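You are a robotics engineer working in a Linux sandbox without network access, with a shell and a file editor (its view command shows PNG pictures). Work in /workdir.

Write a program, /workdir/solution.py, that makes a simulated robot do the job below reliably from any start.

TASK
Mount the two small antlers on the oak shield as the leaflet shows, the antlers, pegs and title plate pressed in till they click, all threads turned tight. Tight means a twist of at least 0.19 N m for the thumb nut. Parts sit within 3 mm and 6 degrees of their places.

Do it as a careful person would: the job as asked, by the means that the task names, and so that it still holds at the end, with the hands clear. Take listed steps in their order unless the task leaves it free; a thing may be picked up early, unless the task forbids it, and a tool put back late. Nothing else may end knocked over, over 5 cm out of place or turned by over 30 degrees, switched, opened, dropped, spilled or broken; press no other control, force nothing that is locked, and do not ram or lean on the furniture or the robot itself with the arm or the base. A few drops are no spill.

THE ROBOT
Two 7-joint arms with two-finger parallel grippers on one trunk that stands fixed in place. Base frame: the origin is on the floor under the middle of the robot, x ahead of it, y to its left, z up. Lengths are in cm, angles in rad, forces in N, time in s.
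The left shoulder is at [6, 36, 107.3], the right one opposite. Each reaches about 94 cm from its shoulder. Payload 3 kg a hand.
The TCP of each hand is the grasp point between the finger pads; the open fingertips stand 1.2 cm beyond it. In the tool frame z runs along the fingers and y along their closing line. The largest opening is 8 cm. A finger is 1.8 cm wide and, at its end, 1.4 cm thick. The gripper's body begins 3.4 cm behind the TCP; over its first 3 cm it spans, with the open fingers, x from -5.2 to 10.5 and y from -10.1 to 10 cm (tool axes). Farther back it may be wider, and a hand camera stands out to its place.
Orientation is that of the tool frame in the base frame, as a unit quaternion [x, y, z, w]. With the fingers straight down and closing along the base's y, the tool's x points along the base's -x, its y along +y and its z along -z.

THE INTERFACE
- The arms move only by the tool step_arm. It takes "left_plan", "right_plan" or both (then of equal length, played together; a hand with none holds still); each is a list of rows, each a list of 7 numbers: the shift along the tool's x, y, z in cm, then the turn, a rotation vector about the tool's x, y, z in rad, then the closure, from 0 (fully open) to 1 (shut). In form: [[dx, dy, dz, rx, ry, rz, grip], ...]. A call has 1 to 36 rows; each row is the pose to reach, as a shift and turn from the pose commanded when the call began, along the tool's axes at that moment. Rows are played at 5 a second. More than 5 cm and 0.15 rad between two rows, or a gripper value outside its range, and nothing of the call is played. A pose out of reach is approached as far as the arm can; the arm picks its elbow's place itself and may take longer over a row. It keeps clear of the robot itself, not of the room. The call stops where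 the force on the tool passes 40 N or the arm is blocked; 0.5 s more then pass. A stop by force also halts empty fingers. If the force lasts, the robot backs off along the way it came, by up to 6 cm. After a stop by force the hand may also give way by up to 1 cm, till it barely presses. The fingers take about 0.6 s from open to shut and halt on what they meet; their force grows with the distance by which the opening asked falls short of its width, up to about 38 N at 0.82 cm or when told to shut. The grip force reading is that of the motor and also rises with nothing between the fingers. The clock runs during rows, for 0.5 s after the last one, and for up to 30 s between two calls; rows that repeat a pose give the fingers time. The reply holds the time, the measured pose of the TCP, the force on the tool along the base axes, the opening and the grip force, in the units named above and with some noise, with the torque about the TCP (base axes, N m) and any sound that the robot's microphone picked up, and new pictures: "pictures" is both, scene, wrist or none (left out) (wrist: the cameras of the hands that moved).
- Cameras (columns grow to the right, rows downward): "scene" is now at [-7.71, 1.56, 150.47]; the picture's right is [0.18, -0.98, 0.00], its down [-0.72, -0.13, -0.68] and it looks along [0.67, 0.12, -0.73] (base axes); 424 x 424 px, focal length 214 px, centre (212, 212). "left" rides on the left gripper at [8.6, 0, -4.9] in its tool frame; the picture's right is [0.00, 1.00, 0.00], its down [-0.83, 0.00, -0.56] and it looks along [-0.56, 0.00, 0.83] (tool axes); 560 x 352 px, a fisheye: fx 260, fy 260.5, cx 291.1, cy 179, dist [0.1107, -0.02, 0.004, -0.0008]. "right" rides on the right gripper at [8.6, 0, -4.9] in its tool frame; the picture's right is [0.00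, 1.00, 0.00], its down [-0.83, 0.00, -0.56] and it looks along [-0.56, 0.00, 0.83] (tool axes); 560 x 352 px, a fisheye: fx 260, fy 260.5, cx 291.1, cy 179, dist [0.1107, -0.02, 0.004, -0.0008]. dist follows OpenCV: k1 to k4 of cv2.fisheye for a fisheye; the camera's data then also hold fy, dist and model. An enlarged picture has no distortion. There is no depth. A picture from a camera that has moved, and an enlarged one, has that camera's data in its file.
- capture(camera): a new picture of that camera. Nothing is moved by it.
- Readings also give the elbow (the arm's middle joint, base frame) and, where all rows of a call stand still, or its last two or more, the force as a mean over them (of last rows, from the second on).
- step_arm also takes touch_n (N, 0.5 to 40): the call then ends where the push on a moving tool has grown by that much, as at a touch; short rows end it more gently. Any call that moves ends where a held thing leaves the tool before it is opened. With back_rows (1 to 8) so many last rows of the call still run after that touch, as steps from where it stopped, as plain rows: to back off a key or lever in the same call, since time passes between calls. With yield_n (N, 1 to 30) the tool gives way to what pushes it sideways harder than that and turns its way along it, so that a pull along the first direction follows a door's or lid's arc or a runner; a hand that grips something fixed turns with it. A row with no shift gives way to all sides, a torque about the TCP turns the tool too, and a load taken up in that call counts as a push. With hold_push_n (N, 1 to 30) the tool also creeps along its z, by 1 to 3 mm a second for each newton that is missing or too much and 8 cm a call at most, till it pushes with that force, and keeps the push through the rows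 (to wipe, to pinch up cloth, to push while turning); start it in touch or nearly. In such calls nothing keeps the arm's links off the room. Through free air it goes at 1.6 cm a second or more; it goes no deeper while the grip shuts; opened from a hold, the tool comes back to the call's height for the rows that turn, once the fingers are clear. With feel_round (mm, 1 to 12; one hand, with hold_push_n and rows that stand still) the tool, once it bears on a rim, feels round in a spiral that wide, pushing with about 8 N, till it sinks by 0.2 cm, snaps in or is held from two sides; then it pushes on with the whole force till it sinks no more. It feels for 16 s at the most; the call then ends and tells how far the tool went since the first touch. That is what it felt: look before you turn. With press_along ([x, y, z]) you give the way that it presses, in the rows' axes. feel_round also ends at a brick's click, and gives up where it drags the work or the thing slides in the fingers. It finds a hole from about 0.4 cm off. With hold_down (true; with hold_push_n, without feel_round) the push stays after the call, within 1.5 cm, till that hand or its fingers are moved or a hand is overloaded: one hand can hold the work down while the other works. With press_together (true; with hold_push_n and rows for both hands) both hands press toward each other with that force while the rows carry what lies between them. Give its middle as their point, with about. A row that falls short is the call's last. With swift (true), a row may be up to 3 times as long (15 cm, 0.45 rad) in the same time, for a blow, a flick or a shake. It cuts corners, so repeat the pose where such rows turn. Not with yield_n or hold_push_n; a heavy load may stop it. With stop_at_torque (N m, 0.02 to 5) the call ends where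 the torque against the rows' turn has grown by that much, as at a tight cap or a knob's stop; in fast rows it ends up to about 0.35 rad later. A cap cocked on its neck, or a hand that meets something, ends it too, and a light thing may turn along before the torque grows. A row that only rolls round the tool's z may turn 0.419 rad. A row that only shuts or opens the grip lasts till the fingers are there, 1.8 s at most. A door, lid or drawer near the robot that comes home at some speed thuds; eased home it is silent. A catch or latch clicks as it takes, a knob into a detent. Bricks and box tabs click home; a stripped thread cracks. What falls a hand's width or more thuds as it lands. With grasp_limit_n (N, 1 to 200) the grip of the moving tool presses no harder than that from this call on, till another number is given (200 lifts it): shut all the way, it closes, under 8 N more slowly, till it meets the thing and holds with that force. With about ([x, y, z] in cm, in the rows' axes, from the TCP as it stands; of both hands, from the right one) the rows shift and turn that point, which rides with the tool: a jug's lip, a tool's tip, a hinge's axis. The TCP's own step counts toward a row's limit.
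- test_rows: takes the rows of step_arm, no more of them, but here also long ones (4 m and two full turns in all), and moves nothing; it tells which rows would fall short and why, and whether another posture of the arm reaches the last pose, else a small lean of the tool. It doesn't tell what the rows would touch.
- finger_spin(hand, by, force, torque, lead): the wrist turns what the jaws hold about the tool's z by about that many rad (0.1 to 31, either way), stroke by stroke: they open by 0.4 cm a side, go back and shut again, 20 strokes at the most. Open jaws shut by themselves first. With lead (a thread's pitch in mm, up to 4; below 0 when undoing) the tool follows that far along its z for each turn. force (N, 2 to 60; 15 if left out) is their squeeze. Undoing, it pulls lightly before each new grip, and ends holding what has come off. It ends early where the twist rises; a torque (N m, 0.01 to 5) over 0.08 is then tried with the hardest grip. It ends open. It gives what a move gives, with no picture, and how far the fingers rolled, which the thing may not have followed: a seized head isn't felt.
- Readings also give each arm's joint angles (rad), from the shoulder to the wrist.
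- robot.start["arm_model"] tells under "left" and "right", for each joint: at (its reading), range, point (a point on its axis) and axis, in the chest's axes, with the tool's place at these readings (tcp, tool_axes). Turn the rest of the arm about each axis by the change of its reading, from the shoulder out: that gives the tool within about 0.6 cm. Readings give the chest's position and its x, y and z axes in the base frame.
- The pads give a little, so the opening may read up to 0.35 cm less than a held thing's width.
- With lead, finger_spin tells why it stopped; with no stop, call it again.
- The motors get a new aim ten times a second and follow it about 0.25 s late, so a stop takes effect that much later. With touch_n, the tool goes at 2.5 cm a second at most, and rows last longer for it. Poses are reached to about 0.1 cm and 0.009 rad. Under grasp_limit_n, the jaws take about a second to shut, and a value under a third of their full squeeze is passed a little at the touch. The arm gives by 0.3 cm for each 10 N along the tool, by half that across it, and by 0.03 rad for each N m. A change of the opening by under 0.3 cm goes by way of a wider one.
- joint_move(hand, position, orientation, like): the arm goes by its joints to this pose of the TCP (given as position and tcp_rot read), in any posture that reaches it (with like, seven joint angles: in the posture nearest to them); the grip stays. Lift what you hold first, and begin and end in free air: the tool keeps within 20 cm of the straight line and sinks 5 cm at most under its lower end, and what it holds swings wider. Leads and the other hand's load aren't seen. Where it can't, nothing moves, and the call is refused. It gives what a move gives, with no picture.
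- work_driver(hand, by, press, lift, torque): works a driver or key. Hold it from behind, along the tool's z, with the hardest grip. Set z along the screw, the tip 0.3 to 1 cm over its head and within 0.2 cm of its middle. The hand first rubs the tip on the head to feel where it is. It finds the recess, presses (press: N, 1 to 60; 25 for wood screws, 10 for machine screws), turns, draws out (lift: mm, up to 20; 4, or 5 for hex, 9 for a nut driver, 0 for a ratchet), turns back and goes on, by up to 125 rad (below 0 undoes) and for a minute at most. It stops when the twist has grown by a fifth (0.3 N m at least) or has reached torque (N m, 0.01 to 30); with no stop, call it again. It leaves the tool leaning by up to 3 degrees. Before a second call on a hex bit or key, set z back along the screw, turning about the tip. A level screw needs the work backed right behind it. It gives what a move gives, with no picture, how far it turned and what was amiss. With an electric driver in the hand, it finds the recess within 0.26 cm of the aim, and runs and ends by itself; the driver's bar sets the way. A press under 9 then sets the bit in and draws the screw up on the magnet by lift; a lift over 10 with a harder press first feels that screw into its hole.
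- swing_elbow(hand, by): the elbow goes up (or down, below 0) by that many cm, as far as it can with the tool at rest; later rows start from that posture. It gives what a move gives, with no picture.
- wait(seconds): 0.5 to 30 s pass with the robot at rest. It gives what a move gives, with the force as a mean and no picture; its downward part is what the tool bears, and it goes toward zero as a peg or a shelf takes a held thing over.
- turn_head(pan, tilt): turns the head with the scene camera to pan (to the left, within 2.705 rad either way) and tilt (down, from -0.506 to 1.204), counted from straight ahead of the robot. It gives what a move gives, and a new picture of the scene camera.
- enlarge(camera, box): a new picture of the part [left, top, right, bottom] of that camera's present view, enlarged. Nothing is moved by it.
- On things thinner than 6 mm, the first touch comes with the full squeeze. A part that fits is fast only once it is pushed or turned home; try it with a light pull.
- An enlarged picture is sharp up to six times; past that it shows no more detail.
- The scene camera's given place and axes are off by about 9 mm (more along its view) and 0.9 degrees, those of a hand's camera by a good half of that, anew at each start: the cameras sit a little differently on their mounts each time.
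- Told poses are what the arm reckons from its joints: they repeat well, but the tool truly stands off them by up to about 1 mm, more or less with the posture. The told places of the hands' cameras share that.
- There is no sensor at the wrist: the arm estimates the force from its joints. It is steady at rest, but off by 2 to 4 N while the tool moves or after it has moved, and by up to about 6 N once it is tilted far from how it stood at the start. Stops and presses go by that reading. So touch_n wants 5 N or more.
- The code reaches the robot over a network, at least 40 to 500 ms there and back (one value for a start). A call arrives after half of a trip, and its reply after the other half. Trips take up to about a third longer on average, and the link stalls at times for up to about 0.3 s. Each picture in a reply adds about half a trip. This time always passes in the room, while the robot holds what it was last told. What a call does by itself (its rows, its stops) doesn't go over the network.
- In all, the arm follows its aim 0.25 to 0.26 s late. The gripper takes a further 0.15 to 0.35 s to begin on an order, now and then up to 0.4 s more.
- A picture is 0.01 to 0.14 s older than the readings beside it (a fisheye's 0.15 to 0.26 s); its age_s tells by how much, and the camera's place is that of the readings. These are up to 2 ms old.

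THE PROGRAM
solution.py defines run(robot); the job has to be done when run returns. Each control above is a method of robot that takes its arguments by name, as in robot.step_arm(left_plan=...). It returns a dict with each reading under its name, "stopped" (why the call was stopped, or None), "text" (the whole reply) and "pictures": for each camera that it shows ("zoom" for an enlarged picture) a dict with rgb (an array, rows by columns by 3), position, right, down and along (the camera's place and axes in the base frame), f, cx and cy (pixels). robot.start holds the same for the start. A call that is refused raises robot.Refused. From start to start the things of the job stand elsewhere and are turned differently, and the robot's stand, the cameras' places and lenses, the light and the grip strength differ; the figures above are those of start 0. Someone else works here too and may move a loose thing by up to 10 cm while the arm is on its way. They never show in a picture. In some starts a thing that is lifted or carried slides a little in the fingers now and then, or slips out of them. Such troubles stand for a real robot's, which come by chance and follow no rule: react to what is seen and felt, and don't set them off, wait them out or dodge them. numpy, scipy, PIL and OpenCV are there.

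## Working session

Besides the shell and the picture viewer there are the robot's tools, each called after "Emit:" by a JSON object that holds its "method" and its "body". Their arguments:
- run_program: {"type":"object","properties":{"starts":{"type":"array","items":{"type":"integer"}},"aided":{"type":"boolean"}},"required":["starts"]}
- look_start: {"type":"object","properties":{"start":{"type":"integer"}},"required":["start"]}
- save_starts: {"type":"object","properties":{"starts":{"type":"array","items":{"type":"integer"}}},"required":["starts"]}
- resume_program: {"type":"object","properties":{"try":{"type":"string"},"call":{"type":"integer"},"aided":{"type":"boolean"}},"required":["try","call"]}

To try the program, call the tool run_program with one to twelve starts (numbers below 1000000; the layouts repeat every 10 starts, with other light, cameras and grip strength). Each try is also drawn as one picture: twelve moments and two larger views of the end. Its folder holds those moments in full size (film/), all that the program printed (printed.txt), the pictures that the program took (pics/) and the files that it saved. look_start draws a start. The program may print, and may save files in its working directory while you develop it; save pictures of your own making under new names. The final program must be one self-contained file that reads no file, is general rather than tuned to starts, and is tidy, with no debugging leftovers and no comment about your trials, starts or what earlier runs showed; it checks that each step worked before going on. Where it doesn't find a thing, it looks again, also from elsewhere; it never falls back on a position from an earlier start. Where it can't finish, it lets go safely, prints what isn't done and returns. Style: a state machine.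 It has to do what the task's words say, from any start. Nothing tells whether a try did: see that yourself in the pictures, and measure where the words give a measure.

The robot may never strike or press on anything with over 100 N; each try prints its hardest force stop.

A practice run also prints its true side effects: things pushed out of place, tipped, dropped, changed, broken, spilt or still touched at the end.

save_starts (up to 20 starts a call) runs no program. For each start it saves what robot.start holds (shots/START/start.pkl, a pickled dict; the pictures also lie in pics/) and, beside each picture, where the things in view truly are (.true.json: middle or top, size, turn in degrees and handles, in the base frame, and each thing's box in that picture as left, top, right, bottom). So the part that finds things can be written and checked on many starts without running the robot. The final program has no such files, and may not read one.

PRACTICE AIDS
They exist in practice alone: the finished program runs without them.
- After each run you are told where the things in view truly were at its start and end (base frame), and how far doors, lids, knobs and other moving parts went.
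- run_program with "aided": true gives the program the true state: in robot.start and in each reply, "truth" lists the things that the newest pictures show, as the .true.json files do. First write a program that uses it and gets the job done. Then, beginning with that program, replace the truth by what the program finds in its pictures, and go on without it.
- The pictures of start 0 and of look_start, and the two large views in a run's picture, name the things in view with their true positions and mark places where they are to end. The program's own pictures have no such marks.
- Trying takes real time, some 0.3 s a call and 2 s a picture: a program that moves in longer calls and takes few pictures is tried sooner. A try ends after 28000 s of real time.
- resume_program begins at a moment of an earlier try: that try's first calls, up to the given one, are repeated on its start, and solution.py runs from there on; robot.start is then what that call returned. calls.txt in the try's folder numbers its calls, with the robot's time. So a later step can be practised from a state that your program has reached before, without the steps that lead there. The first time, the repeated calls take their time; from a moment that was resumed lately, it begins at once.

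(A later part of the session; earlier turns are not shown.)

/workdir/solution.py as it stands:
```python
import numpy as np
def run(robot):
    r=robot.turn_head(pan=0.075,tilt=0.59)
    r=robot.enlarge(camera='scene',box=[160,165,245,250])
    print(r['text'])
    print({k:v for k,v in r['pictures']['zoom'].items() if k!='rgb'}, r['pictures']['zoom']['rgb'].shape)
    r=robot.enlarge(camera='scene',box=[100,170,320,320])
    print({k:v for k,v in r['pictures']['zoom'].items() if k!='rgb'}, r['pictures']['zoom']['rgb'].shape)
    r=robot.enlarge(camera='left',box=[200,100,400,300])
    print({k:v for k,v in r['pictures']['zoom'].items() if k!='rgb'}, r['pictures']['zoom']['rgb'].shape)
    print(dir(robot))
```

```bash
cd /workdir; ls -R runs/003_start1; cat runs/003_start1/calls.txt; cat runs/003_start1/printed.txt; python3 -c "
from PIL import Image
import glob
for f in sorted(glob.glob('runs/003_start1/pics/*zoom.png')):
    im=Image.open(f); print(f,im.size)
im=Image.open(sorted(glob.glob('runs/003_start1/pics/*zoom.png'))[0]); im.resize((1272,1272),Image.LANCZOS).save('pics/a.png')
"
```

```text
runs/003_start1:
calls.txt
film
film.png
pics
printed.txt
solution.py

runs/003_start1/film:
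00_0s.png
01_0s.png
02_0s.png
03_1s.png
04_1s.png
05_1s.png
06_1s.png
07_1s.png
08_1s.png
09_1s.png
10_1s.png
11_1s.png

runs/003_start1/pics:
000_left.json
000_left.png
000_right.json
000_right.png
000_scene.json
000_scene.png
001_scene.json
001_scene.png
002_zoom.json
002_zoom.png
003_zoom.json
003_zoom.png
004_zoom.json
004_zoom.png
1 1.1 s turn_head
2 1.1 s enlarge
3 1.2 s enlarge
4 1.3 s enlarge
4.99 times; it has an f, cx and cy of its own
{'position': array([ -6.49,   0.74, 152.67]), 'right': array([ 0.0745, -0.9972,  0.    ]), 'down': array([-0.5546, -0.0414, -0.8311]), 'along': array([ 0.8288,  0.0619, -0.5562]), 'f': 1082.2, 'cx': 259.4, 'cy': 234.4, 'age_s': 0.026} (424, 424, 3)
{'position': array([ -6.49,   0.74, 152.67]), 'right': array([ 0.0745, -0.9972,  0.    ]), 'down': array([-0.5546, -0.0414, -0.8311]), 'along': array([ 0.8288,  0.0619, -0.5562]), 'f': 418.1, 'cx': 215.9, 'cy': 148.4, 'age_s': 0.039} (424, 424, 3)
{'position': array([ 41.56,  28.27, 108.12]), 'right': array([-9.e-04,  1.e+00,  7.e-04]), 'down': array([8.264e-01, 3.000e-04, 5.630e-01]), 'along': array([ 0.563 ,  0.001 , -0.8264]), 'f': 666.0, 'cx': 253.1, 'cy': 217.2, 'age_s': 0.211} (560, 560, 3)
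['Refused', '__class__', '__delattr__', '__dict__', '__dir__', '__doc__', '__eq__', '__firstlineno__', '__format__', '__ge__', '__getattr__', '__getattribute__', '__getstate__', '__gt__', '__hash__', '__init__', '__init_subclass__', '__le__', '__lt__', '__module__', '__ne__', '__new__', '__reduce__', '__reduce_ex__', '__repr__', '__setattr__', '__sizeof__', '__static_attributes__', '__str__', '__subclasshook__', '__weakref__', '_answer', '_n', 'start']
runs/003_start1/pics/002_zoom.png (424, 424)
runs/003_start1/pics/003_zoom.png (424, 424)
runs/003_start1/pics/004_zoom.png (560, 560)
```

View /workdir/pics/a.png

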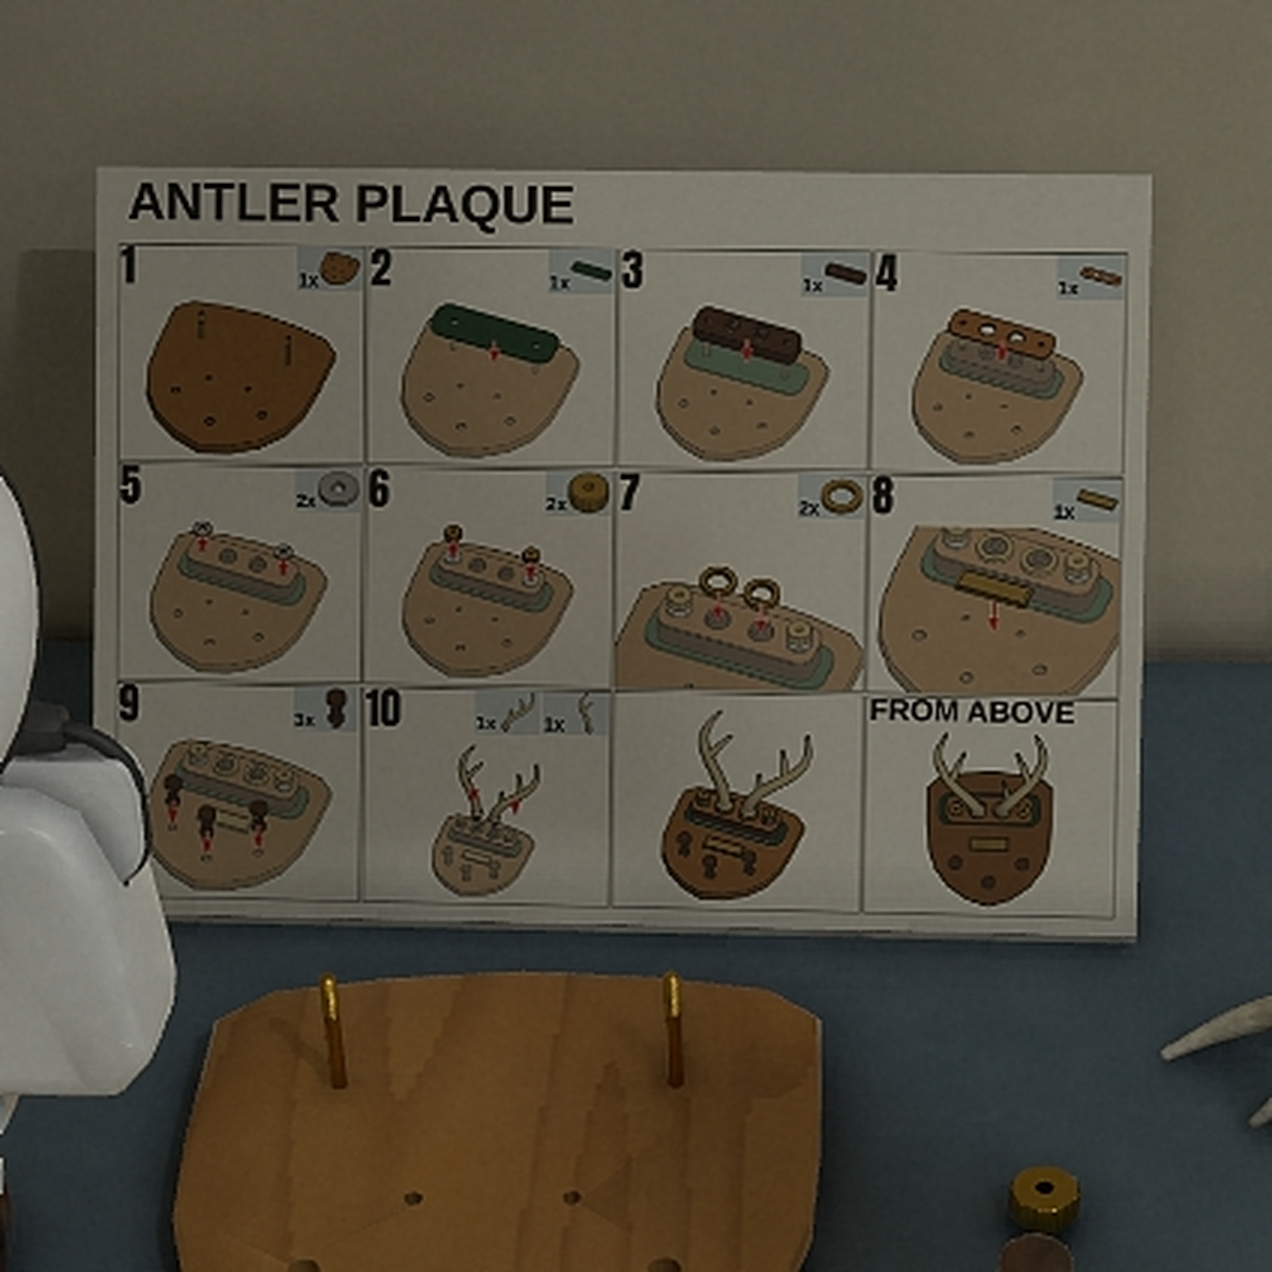

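View /workdir/runs/003_start1/film.png

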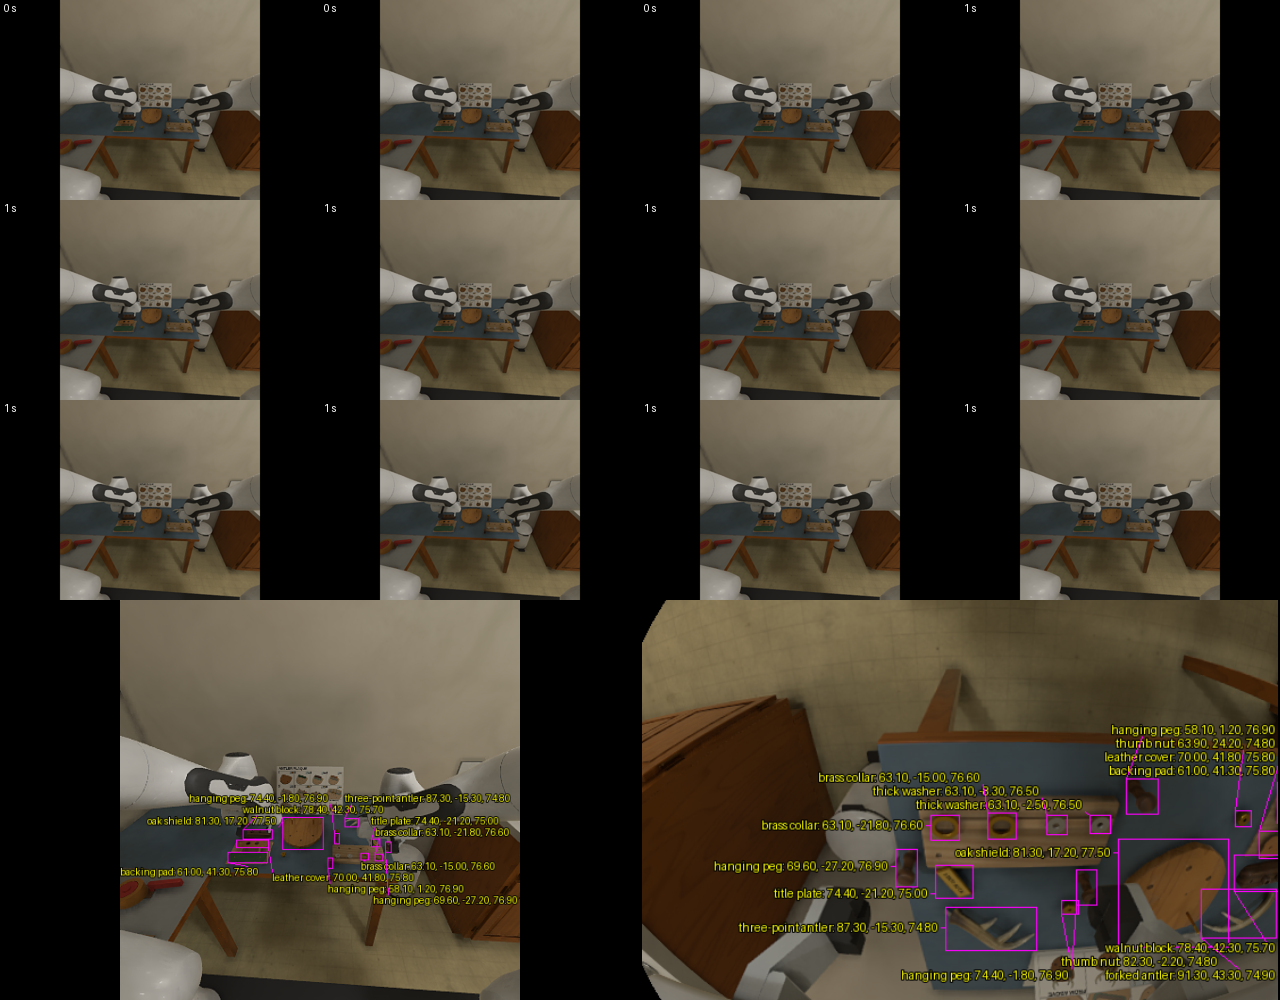

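```bash
mkdir -p /workdir/dev; cd /workdir/dev; cat > lib0.py <<'E'
import numpy as np, cv2, pickle, time
from scipy.spatial.transform import Rotation as Rot
DOWN=np.array([[-1.,0,0],[0,1,0],[0,0,-1]])
def Rz(a): return Rot.from_rotvec([0,0,a]).as_matrix()
def Ry(a): return Rot.from_rotvec([0,a,0]).as_matrix()
def Rx(a): return Rot.from_rotvec([a,0,0]).as_matrix()
def ori(yaw=0,lean=0,heading=None):
    h=yaw if heading is None else heading
    return Rz(h)@Ry(-lean)@Rz(yaw-h)@DOWN
CAM_T=np.array([8.6,0,-4.9])
class B:
    def __init__(s,robot):
        s.r=robot; s.last=robot.start; s.grip={'left':0.,'right':0.}; s.cam={c:robot.start['pictures'][c] for c in('left','right')}
        s.mount={}
        s.log=[]
        for h in ('left','right'):
            p,R=s.pose(h); c=s.cam[h]
            s.mount[h]=(R.T@(np.array(c['position'])-p),R.T@np.array([c['right'],c['down'],c['along']]).T)
    def pose(s,h): return np.array(s.last[h+'_position']),Rot.from_quat(s.last[h+'_tcp_rot']).as_matrix()
    def call(s,name,**k):
        r=getattr(s.r,name)(**k)
        if 'left_position' in r or 'right_position' in r: s.last={**s.last,**r}
        return r
    def move(s,h,p=None,R=None,grip=None,step=4.0,rstep=0.13,hold=0,**k):
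        p0,R0=s.pose(h)
        p=p0 if p is None else np.array(p,float); R=R0 if R is None else R
        if grip is not None: s.grip[h]=grip
        d=R0.T@(p-p0); w=Rot.from_matrix(R0.T@R).as_rotvec()
        n=max(1,int(np.ceil(max(np.linalg.norm(d)/step,np.linalg.norm(w)/rstep))))
        if n>36-hold:
            f=30/n
            s.move(h,p0+(p-p0)*f,R0@Rot.from_rotvec(w*f).as_matrix(),None,step,rstep,**k)
            return s.move(h,p,R,None,step,rstep,hold,**k)
        rows=[[*map(float,d*(i+1)/n),*map(float,w*(i+1)/n),float(s.grip[h])] for i in range(n)]
        rows+=[rows[-1]]*hold
        r=s.call('step_arm',**{h+'_plan':rows},**k)
        if r['stopped']: print('STOP',h,r['stopped'])
        return r
    def campose(s,h):
        p,R=s.pose(h); t,M=s.mount[h]; return p+R@t,R@M
    def proj(s,h,X):
        c=s.cam[h]; o,M=s.campose(h); v=M.T@(np.array(X)-o)
        r=np.hypot(v[0],v[1]); th=np.arctan2(r,v[2]); k=c['dist']
        td=th*(1+k[0]*th**2+k[1]*th**4+k[2]*th**6+k[3]*th**8)
        return np.array([c['cx']+c['f']*td*v[0]/max(r,1e-9),c['cy']+c['fy']*td*v[1]/max(r,1e-9)])
    def zoom(s,h,X,half,tag=''):
        u=s.proj(h,X); o,M=s.campose(h); d=np.linalg.norm(np.array(X)-o)
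        hp=max(47,half/d*260)
        box=[int(max(0,u[0]-hp)),int(max(0,u[1]-hp)),int(min(560,u[0]+hp)),int(min(352,u[1]+hp))]
        r=s.call('enlarge',camera=h,box=box); z=r['pictures']['zoom']
        s.log.append(dict(tag=tag,hand=h,pose=s.pose(h),pic=z,box=box,truth=r.get('truth'),joints=s.last[h+'_joint angles']))
        print('zoom',len(s.log),tag,box,z['rgb'].shape,z['f'])
        return z
    def aim(s,h,X,dist,R):
        t,M=s.mount[h]; al=R@M[:,2]
        return s.move(h,np.array(X)-al*dist-R@t,R)
    def save(s): pickle.dump(s.log,open('log.pkl','wb'))
def things(r):
    t=r['truth']
    return t['things'] if isinstance(t,dict) else t
E
cat > e1.py <<'E'
def run(robot):
    b=B(robot)
    print(robot.start['truth'])
    T=things(robot.start)
    def get(n): return [np.array(t['centre']) for t in T if t['name']==n]
    t0=time.time()
    top=ori(0,-0.594)
    sh=get('oak shield')[0]
    b.aim('left',sh-[0,0,2],30,ori(0,-0.2)); b.zoom('left',sh,15,'shield')
    b.zoom('left',[103,sh[1],86],18,'leaflet')
    b.move('left',[78,18,100],ori(0,0.7)); r=b.call('capture',camera='left'); print(r['text'])
    b.zoom('left',[103,sh[1],86],19,'leaflet')
    for n in ['backing pad','leather cover','walnut block']:
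        X=get(n)[0]; b.aim('left',X,22,ori(0,-0.3)); b.zoom('left',X,11,n)
    X=get('forked antler')[0]; b.aim('left',X,25,ori(0,0)); b.zoom('left',X,11,'forked')
    b.move('left',[50,45,104],ori())
    for n in ['thick washer','brass collar','title plate','hanging peg','thumb nut']:
        X=get(n)[-1]; b.aim('right',X,20,ori(0,0)); b.zoom('right',X,5,n)
    X=get('brass collar')[0]+[3,2,0]; b.aim('right',X,25,ori(0,-0.3)); b.zoom('right',X,16,'rack')
    X=get('three-point antler')[0]; b.aim('right',X,25,ori(0,0)); b.zoom('right',X,11,'three')
    print(time.time()-t0)
    b.save()
E
cat lib0.py e1.py > ../solution.py
```

```text
(no output)
```

Emit:
{"method": "run_program", "body": {"starts": [1], "aided": true}}

```text
start 1: the program ran to its end; ended at 26 s after 29 calls; force stops 0; side effects: none; picture: runs/004_start1/film.png
truly, at the start (base frame, cm): oak shield middle [81.3, 17.2, 77.5], turned -87.0 degrees; backing pad middle [61.0, 41.3, 75.8], turned -87.0 degrees; walnut block middle [78.4, 42.3, 75.7], turned -86.0 degrees; leather cover middle [70.0, 41.8, 75.8], turned -87.0 degrees; thick washer middle [63.1, -2.5, 76.5], turned 180.0 degrees; thick washer middle [63.1, -8.3, 76.5], turned 180.0 degrees; brass collar middle [63.1, -15.0, 76.6], turned 180.0 degrees; brass collar middle [63.1, -21.8, 76.6], turned 180.0 degrees; thumb nut middle [63.9, 24.2, 74.8], turned 166.0 degrees; thumb nut middle [82.3, -2.2, 74.8], turned 9.0 degrees; forked antler middle [91.3, 43.3, 74.9], turned -172.0 degrees; three-point antler middle [87.3, -15.3, 74.8], turned -8.0 degrees; title plate middle [74.4, -21.2, 75.0], turned 26.0 degrees; hanging peg middle [58.1, 1.2, 76.9], turned -157.0 degrees; hanging peg middle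 [69.6, -27.2, 76.9], turned -122.0 degrees; hanging peg middle [74.4, -1.8, 76.9], turned 162.0 degrees
truly, at the end (base frame, cm): oak shield middle [81.3, 17.2, 77.5], turned -87.0 degrees; backing pad middle [61.0, 41.3, 75.8], turned -87.0 degrees; walnut block middle [78.4, 42.3, 75.7], turned -86.0 degrees; leather cover middle [70.0, 41.8, 75.8], turned -87.0 degrees; thick washer middle [63.1, -2.5, 76.5], turned 180.0 degrees; thick washer middle [63.1, -8.3, 76.5], turned 180.0 degrees; brass collar middle [63.1, -15.0, 76.6], turned 180.0 degrees; brass collar middle [63.1, -21.8, 76.6], turned 180.0 degrees; thumb nut middle [82.3, -2.2, 74.8], turned 9.0 degrees; forked antler middle [91.3, 43.3, 74.9], turned -172.0 degrees; three-point antler middle [87.3, -15.3, 74.8], turned -8.0 degrees; title plate middle [74.4, -21.2, 75.0], turned 26.0 degrees; hanging peg middle [58.1, 1.2, 76.9], turned -157.0 degrees; hanging peg middle [69.6, -27.2, 76.9], turned -122.0 degrees; hanging peg middle [74.4, -1.8, 76.9], turned 162.0 degrees; drilled parts board middle [65.9, -12.5, 75.1], turned -90.0 degrees
-87.0, 'tilt': 0, 'foot_top_z': [75.6, 76.0]}, {'name': 'thick washer', 'centre': [63.1, -2.5, 76.5], 'size': [2.5, 2.5, 0.4], 'yaw': 180.0, 'tilt': 0, 'foot_top_z': [76.3, 76.7]}, {'name': 'thick washer', 'centre': [63.1, -8.3, 76.5], 'size': [2.5, 2.5, 0.4], 'yaw': 180.0, 'tilt': 0, 'foot_top_z': [76.3, 76.7]}, {'name': 'brass collar', 'centre': [63.1, -15.0, 76.6], 'size': [3.5, 3.5, 0.6], 'yaw': 180.0, 'tilt': 0, 'foot_top_z': [76.3, 76.9]}, {'name': 'brass collar', 'centre': [63.1, -21.8, 76.6], 'size': [3.5, 3.5, 0.6], 'yaw': 180.0, 'tilt': 0, 'foot_top_z': [76.3, 76.9]}, {'name': 'thumb nut', 'centre': [63.9, 24.2, 74.8], 'size': [2.5, 2.4, 1.6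], 'yaw': 166.0, 'tilt': 0, 'foot_top_z': [74.0, 75.6]}, {'name': 'thumb nut', 'centre': [82.3, -2.2, 74.8], 'size': [2.5, 2.4, 1.6], 'yaw': 9.0, 'tilt': 0, 'foot_top_z': [74.0, 75.6]}, {'name': 'forked antler', 'centre': [91.3, 43.3, 74.9], 'size': [9.5, 15.4, 10.6], 'yaw': -172.0, 'tilt': 47, 'foot_top_z': [64.7, 85.1]}, {'name': 'three-point antler', 'centre': [87.3, -15.3, 74.8], 'size': [9.5, 15.3, 10.6], 'yaw': -8.0, 'tilt': 47, 'foot_top_z': [64.7, 85.0]}, {'name': 'title plate', 'centre': [74.4, -21.2, 75.0], 'size': [7.2, 2.4, 1.7], 'yaw': 26.0, 'tilt': 4, 'foot_top_z': [73.9, 76.2]}, {'name': 'hanging peg', 'centre': [58.1, 1.2, 76.9], 'size': [2.4, 2.4, 5.8], 'yaw': -157.0, 'tilt': 0, 'foot_top_z': [74.0, 79.8]}, {'name': 'hanging peg', 'centre': [69.6, -27.2, 76.9], 'size': [2.4, 2.4, 5.8], 'yaw': -122.0, 'tilt': 0, 'foot_top_z': [74.0, 79.8]}, {'name': 'hanging peg', 'centre': [74.4, -1.8, 76.9], 'size': [2.4, 2.4, 5.8], 'yaw': 162.0, 'tilt': 0, 'foot_top_z': [74.0, 79.8]}]
zoom 1 shield [152, 47, 429, 324] (560, 560, 3) 451.6
zoom 2 leaflet [165, 244, 415, 352] (560, 560, 3) 489.0
taken
zoom 3 leaflet [150, 26, 419, 295] (560, 560, 3) 462.2
zoom 4 backing pad [161, 48, 419, 307] (560, 560, 3) 497.4
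zoom 5 leather cover [160, 49, 420, 310] (560, 560, 3) 492.6
zoom 6 walnut block [162, 49, 421, 307] (560, 560, 3) 496.6
zoom 7 forked [176, 64, 405, 293] (560, 560, 3) 578.4
zoom 8 thick washer [226, 113, 356, 243] (560, 560, 3) 1088.2
zoom 9 brass collar [224, 115, 355, 245] (560, 560, 3) 1079.6
zoom 10 title plate [228, 113, 358, 243] (560, 560, 3) 1087.3
zoom 11 hanging peg [226, 112, 355, 241] (560, 560, 3) 1096.1
zoom 12 thumb nut [225, 119, 353, 247] (560, 560, 3) 1104.0
zoom 13 rack [125, 10, 458, 344] (560, 560, 3) 349.3
zoom 14 three [176, 68, 405, 296] (560, 560, 3) 577.3
30.246435403823853
```

```bash
cd /workdir; ls runs/004_start1; cat > dev/mont.py <<'E'
import sys,pickle,numpy as np,cv2
def mont(ims,out,cols=3,size=560,gain=True,labels=None):
    L=[]
    for i,im in enumerate(ims):
        im=im.astype(np.float32)
        if gain: im=255*(np.clip(im/np.percentile(im,99.7),0,1))**0.8
        im=im.astype(np.uint8)
        sc=size/max(im.shape[:2]); im=cv2.resize(im,None,fx=sc,fy=sc,interpolation=cv2.INTER_CUBIC if sc>1 else cv2.INTER_AREA)
        c=np.zeros((size,size,3),np.uint8); c[:im.shape[0],:im.shape[1]]=im[:size,:size]
        if labels: cv2.putText(c,str(labels[i]),(4,16),0,0.55,(255,255,0),1)
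        L.append(c)
    while len(L)%cols: L.append(np.zeros_like(L[0]))
    M=np.vstack([np.hstack(L[i:i+cols]) for i in range(0,len(L),cols)])
    cv2.imwrite(out,M[:,:,::-1])
if __name__=='__main__':
    log=pickle.load(open(sys.argv[1]+'/log.pkl','rb'))
    idx=[int(a) for a in sys.argv[5:]] or range(len(log))
    mont([log[i]['pic']['rgb'] for i in idx],sys.argv[2],int(sys.argv[3]),int(sys.argv[4]),labels=[f"{i} {log[i]['tag']}" for i in idx])
E
python3 dev/mont.py runs/004_start1 pics/a.png 3 560 0 2 3 4 5 6;python3 dev/mont.py runs/004_start1 pics/b.png 3 560 7 8 9 10 11 12 13
```

```text
calls.txt
film
film.png
log.pkl
pics
printed.txt
solution.py
```

View /workdir/pics/a.png

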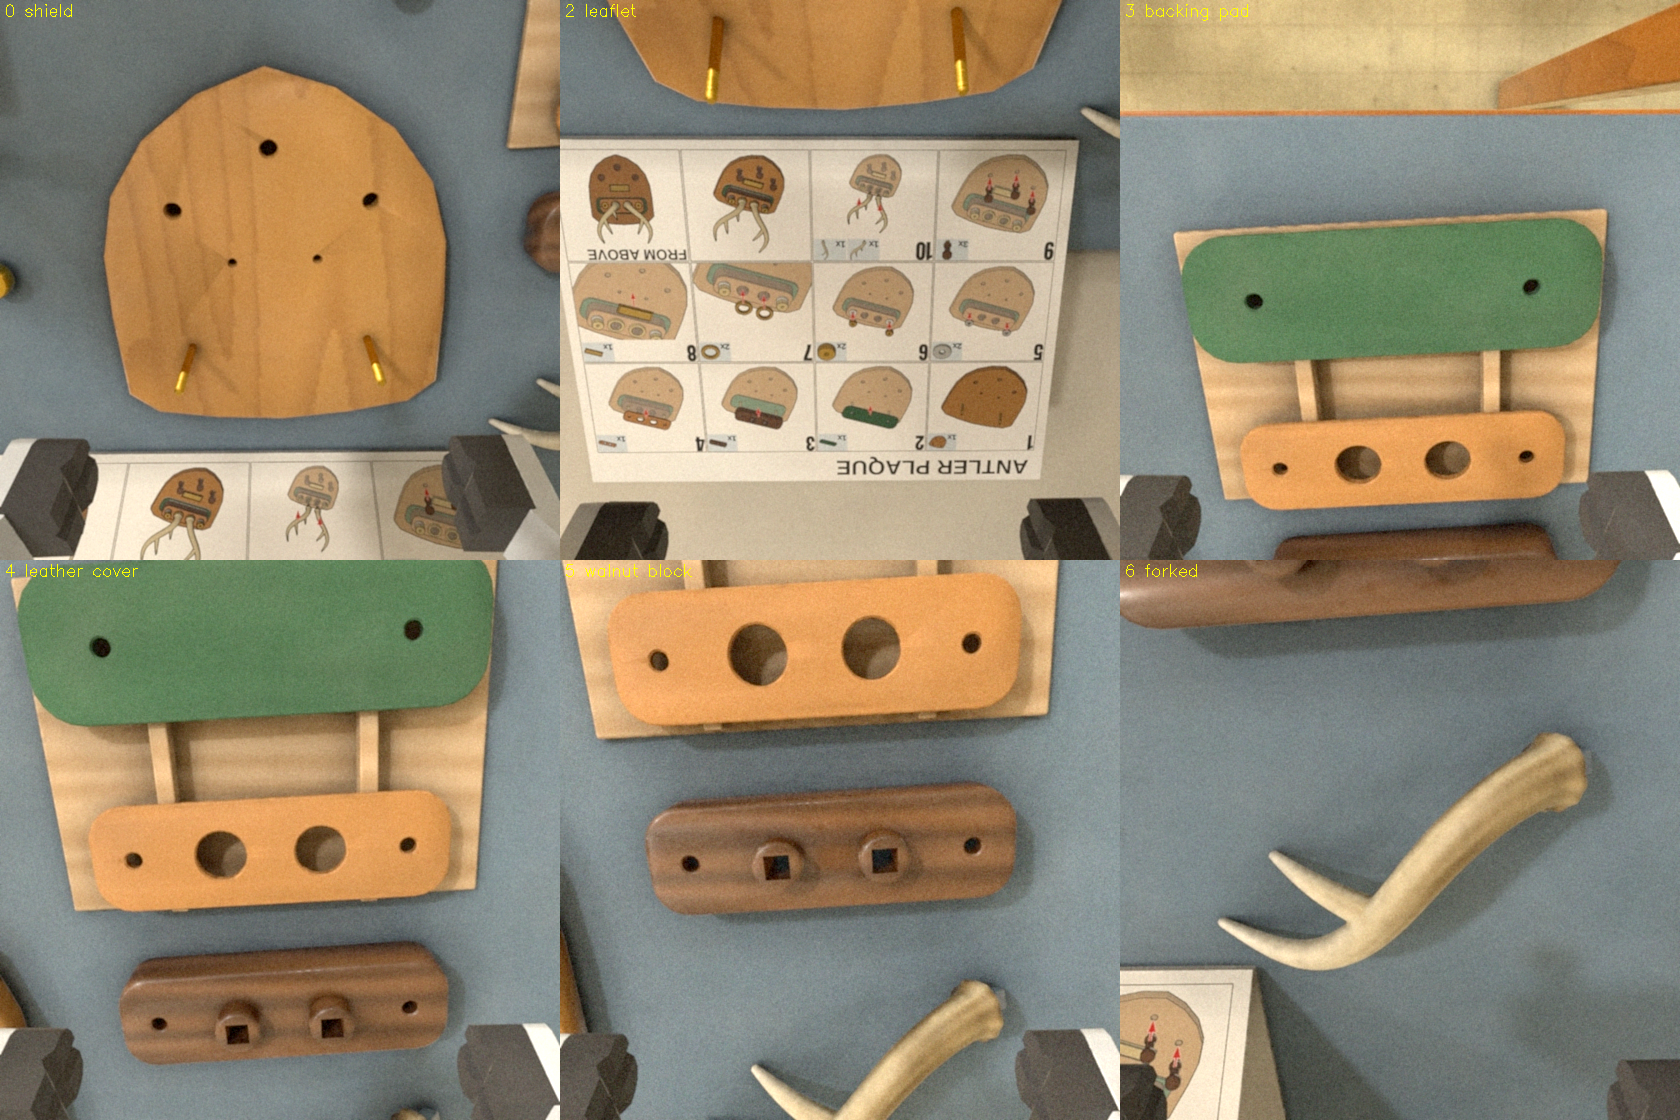

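View /workdir/pics/b.png

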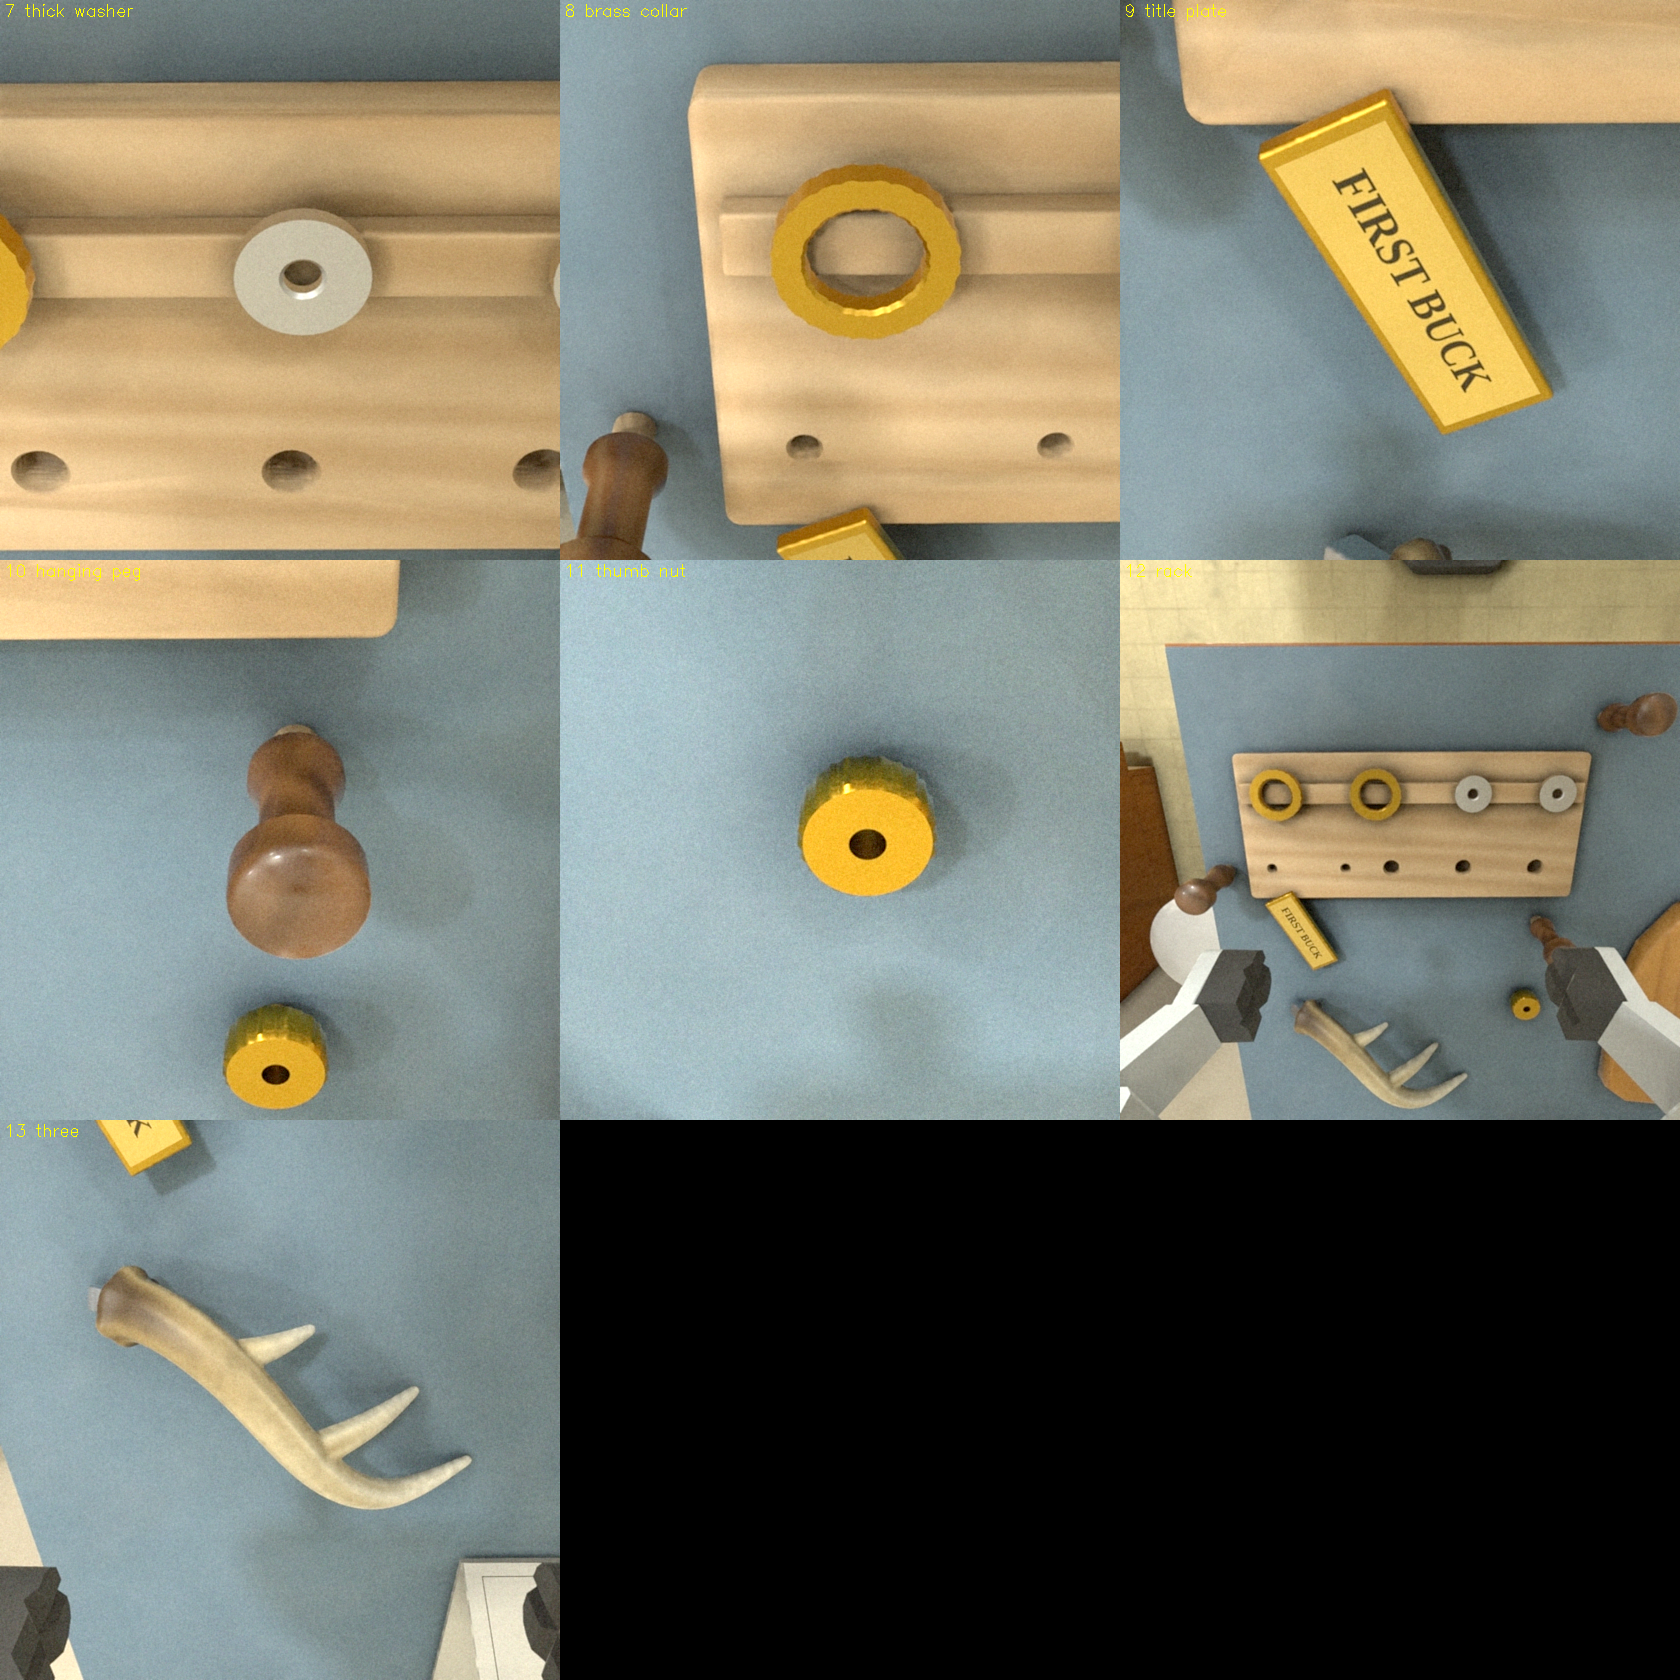

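```bash
cd /workdir/dev; cat > e2.py <<'E'
def run(robot):
    b=B(robot)
    T=things(robot.start)
    def get(n): return [np.array(t['centre']) for t in T if t['name']==n]
    sh=get('oak shield')[0]
    b.move('left',[78,18,100],ori(0,0.7))
    for box in ([158,95,218,155],[210,95,270,155],[262,95,322,155],[315,95,375,155],[158,145,218,205],[210,145,270,205],[262,145,322,205],[315,145,375,205],[165,190,225,250],[215,190,275,250],[262,190,322,250],[310,190,370,250]):
        r=b.call('enlarge',camera='left',box=box); b.log.append(dict(tag='leaf',pic=r['pictures']['zoom']))
    b.move('left',[86,12,88],ori(0,1.0))
    r=b.call('enlarge',camera='left',box=[120,0,470,350]); b.log.append(dict(tag='leaf',pic=r['pictures']['zoom']))
    print(b.pose('left'))
    b.move('left',[70,40,100],ori(0,0))
    X=np.array([86,49,75.])
    for yaw,lean,d in [(0,0.3,17),(-0.8,0.3,17),(-1.57,0.3,17),(-1.57,0.5,19),(0.8,0.2,17)]:
        b.aim('left',X,d,ori(yaw,lean)); print(b.pose('left')[0]); b.zoom('left',X,4.5,'forked %s %s'%(yaw,lean))
    b.move('left',[50,45,104],ori())
    X=np.array([83,-21,75.])
    for yaw,lean,d in [(0,0.3,17),(0.8,0.3,17),(1.57,0.3,17),(1.57,0.5,19),(-0.8,0.2,17)]:
        b.aim('right',X,d,ori(yaw,lean)); print(b.pose('right')[0]); b.zoom('right',X,4.5,'three %s %s'%(yaw,lean))
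    b.save()
E
cat lib0.py e2.py > ../solution.py
```

```text
(no output)
```

Emit:
{"method": "run_program", "body": {"starts": [1], "aided": true}}

```text
start 1: the program ran to its end; ended at 33 s after 37 calls; force stops 0; side effects: none; picture: runs/005_start1/film.png
truly, at the start (base frame, cm): oak shield middle [81.3, 17.2, 77.5], turned -87.0 degrees; backing pad middle [61.0, 41.3, 75.8], turned -87.0 degrees; walnut block middle [78.4, 42.3, 75.7], turned -86.0 degrees; leather cover middle [70.0, 41.8, 75.8], turned -87.0 degrees; thick washer middle [63.1, -2.5, 76.5], turned 180.0 degrees; thick washer middle [63.1, -8.3, 76.5], turned 180.0 degrees; brass collar middle [63.1, -15.0, 76.6], turned 180.0 degrees; brass collar middle [63.1, -21.8, 76.6], turned 180.0 degrees; thumb nut middle [63.9, 24.2, 74.8], turned 166.0 degrees; thumb nut middle [82.3, -2.2, 74.8], turned 9.0 degrees; forked antler middle [91.3, 43.3, 74.9], turned -172.0 degrees; three-point antler middle [87.3, -15.3, 74.8], turned -8.0 degrees; title plate middle [74.4, -21.2, 75.0], turned 26.0 degrees; hanging peg middle [58.1, 1.2, 76.9], turned -157.0 degrees; hanging peg middle [69.6, -27.2, 76.9], turned -122.0 degrees; hanging peg middle [74.4, -1.8, 76.9], turned 162.0 degrees
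truly, at the end (base frame, cm): oak shield middle [81.3, 17.2, 77.5], turned -87.0 degrees; backing pad middle [61.0, 41.3, 75.8], turned -87.0 degrees; walnut block middle [78.4, 42.3, 75.7], turned -86.0 degrees; leather cover middle [70.0, 41.8, 75.8], turned -87.0 degrees; thick washer middle [63.1, -2.5, 76.5], turned 180.0 degrees; thick washer middle [63.1, -8.3, 76.5], turned 180.0 degrees; brass collar middle [63.1, -15.0, 76.6], turned 180.0 degrees; brass collar middle [63.1, -21.8, 76.6], turned 180.0 degrees; thumb nut middle [63.9, 24.2, 74.8], turned 166.0 degrees; thumb nut middle [82.3, -2.2, 74.8], turned 9.0 degrees; forked antler middle [91.3, 43.3, 74.9], turned -172.0 degrees; three-point antler middle [87.3, -15.3, 74.8], turned -8.0 degrees; title plate middle [74.4, -21.2, 75.0], turned 26.0 degrees; hanging peg middle [58.1, 1.2, 76.9], turned -157.0 degrees; hanging peg middle [69.6, -27.2, 76.9], turned -122.0 degrees; hanging peg middle [74.4, -1.8, 76.9], turned 162.0 degrees
(array([86.09, 11.99, 87.95]), array([[-5.35213029e-01,  9.64288322e-04,  8.44716570e-01],
       [-9.64288322e-04,  9.99997999e-01, -1.75252400e-03],
       [-8.44716570e-01, -1.75252400e-03, -5.35211028e-01]]))
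[82.4  48.95 83.61]
zoom 14 forked 0 0.3 [223, 109, 361, 247] (560, 560, 3) 1021.8
[83.42 51.81 83.58]
zoom 15 forked -0.8 0.3 [221, 111, 358, 248] (560, 560, 3) 1029.6
[85.07 52.33 83.59]
zoom 16 forked -1.57 0.3 [222, 107, 361, 246] (560, 560, 3) 1012.5
[85.03 52.36 83.57]
zoom 17 forked -1.57 0.5 [223, 107, 362, 246] (560, 560, 3) 1012.5
[83.95 47.12 83.89]
zoom 18 forked 0.8 0.2 [220, 110, 358, 248] (560, 560, 3) 1021.8
[ 79.4  -21.08  83.5 ]
zoom 19 three 0 0.3 [223, 111, 360, 248] (560, 560, 3) 1029.6
[ 80.53 -23.63  83.52]
zoom 20 three 0.8 0.3 [223, 110, 360, 247] (560, 560, 3) 1029.6
[ 83.04 -24.55  83.45]
zoom 21 three 1.57 0.3 [222, 110, 360, 248] (560, 560, 3) 1021.8
[ 83.12 -27.96  83.63]
zoom 22 three 1.57 0.5 [230, 116, 353, 239] (560, 560, 3) 1154.0
[ 81.05 -19.02  83.76]
zoom 23 three -0.8 0.2 [221, 111, 359, 248] (560, 560, 3) 1021.8
```

```bash
cd /workdir; python3 -c "
import pickle,sys
sys.path.insert(0,'dev')
from mont import mont
log=pickle.load(open('runs/005_start1/log.pkl','rb'))
mont([log[i]['pic']['rgb'][::-1,::-1] for i in [11,10,9,8,7,6,5,4,3,2,1,0]],'pics/a.png',4,480)
mont([log[i]['pic']['rgb'][::-1,::-1] for i in [12]],'pics/c.png',1,1100)
"; python3 dev/mont.py runs/005_start1 pics/b.png 4 450 13 14 15 17 18 19 20 21 22
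```

```text
(no output)
```

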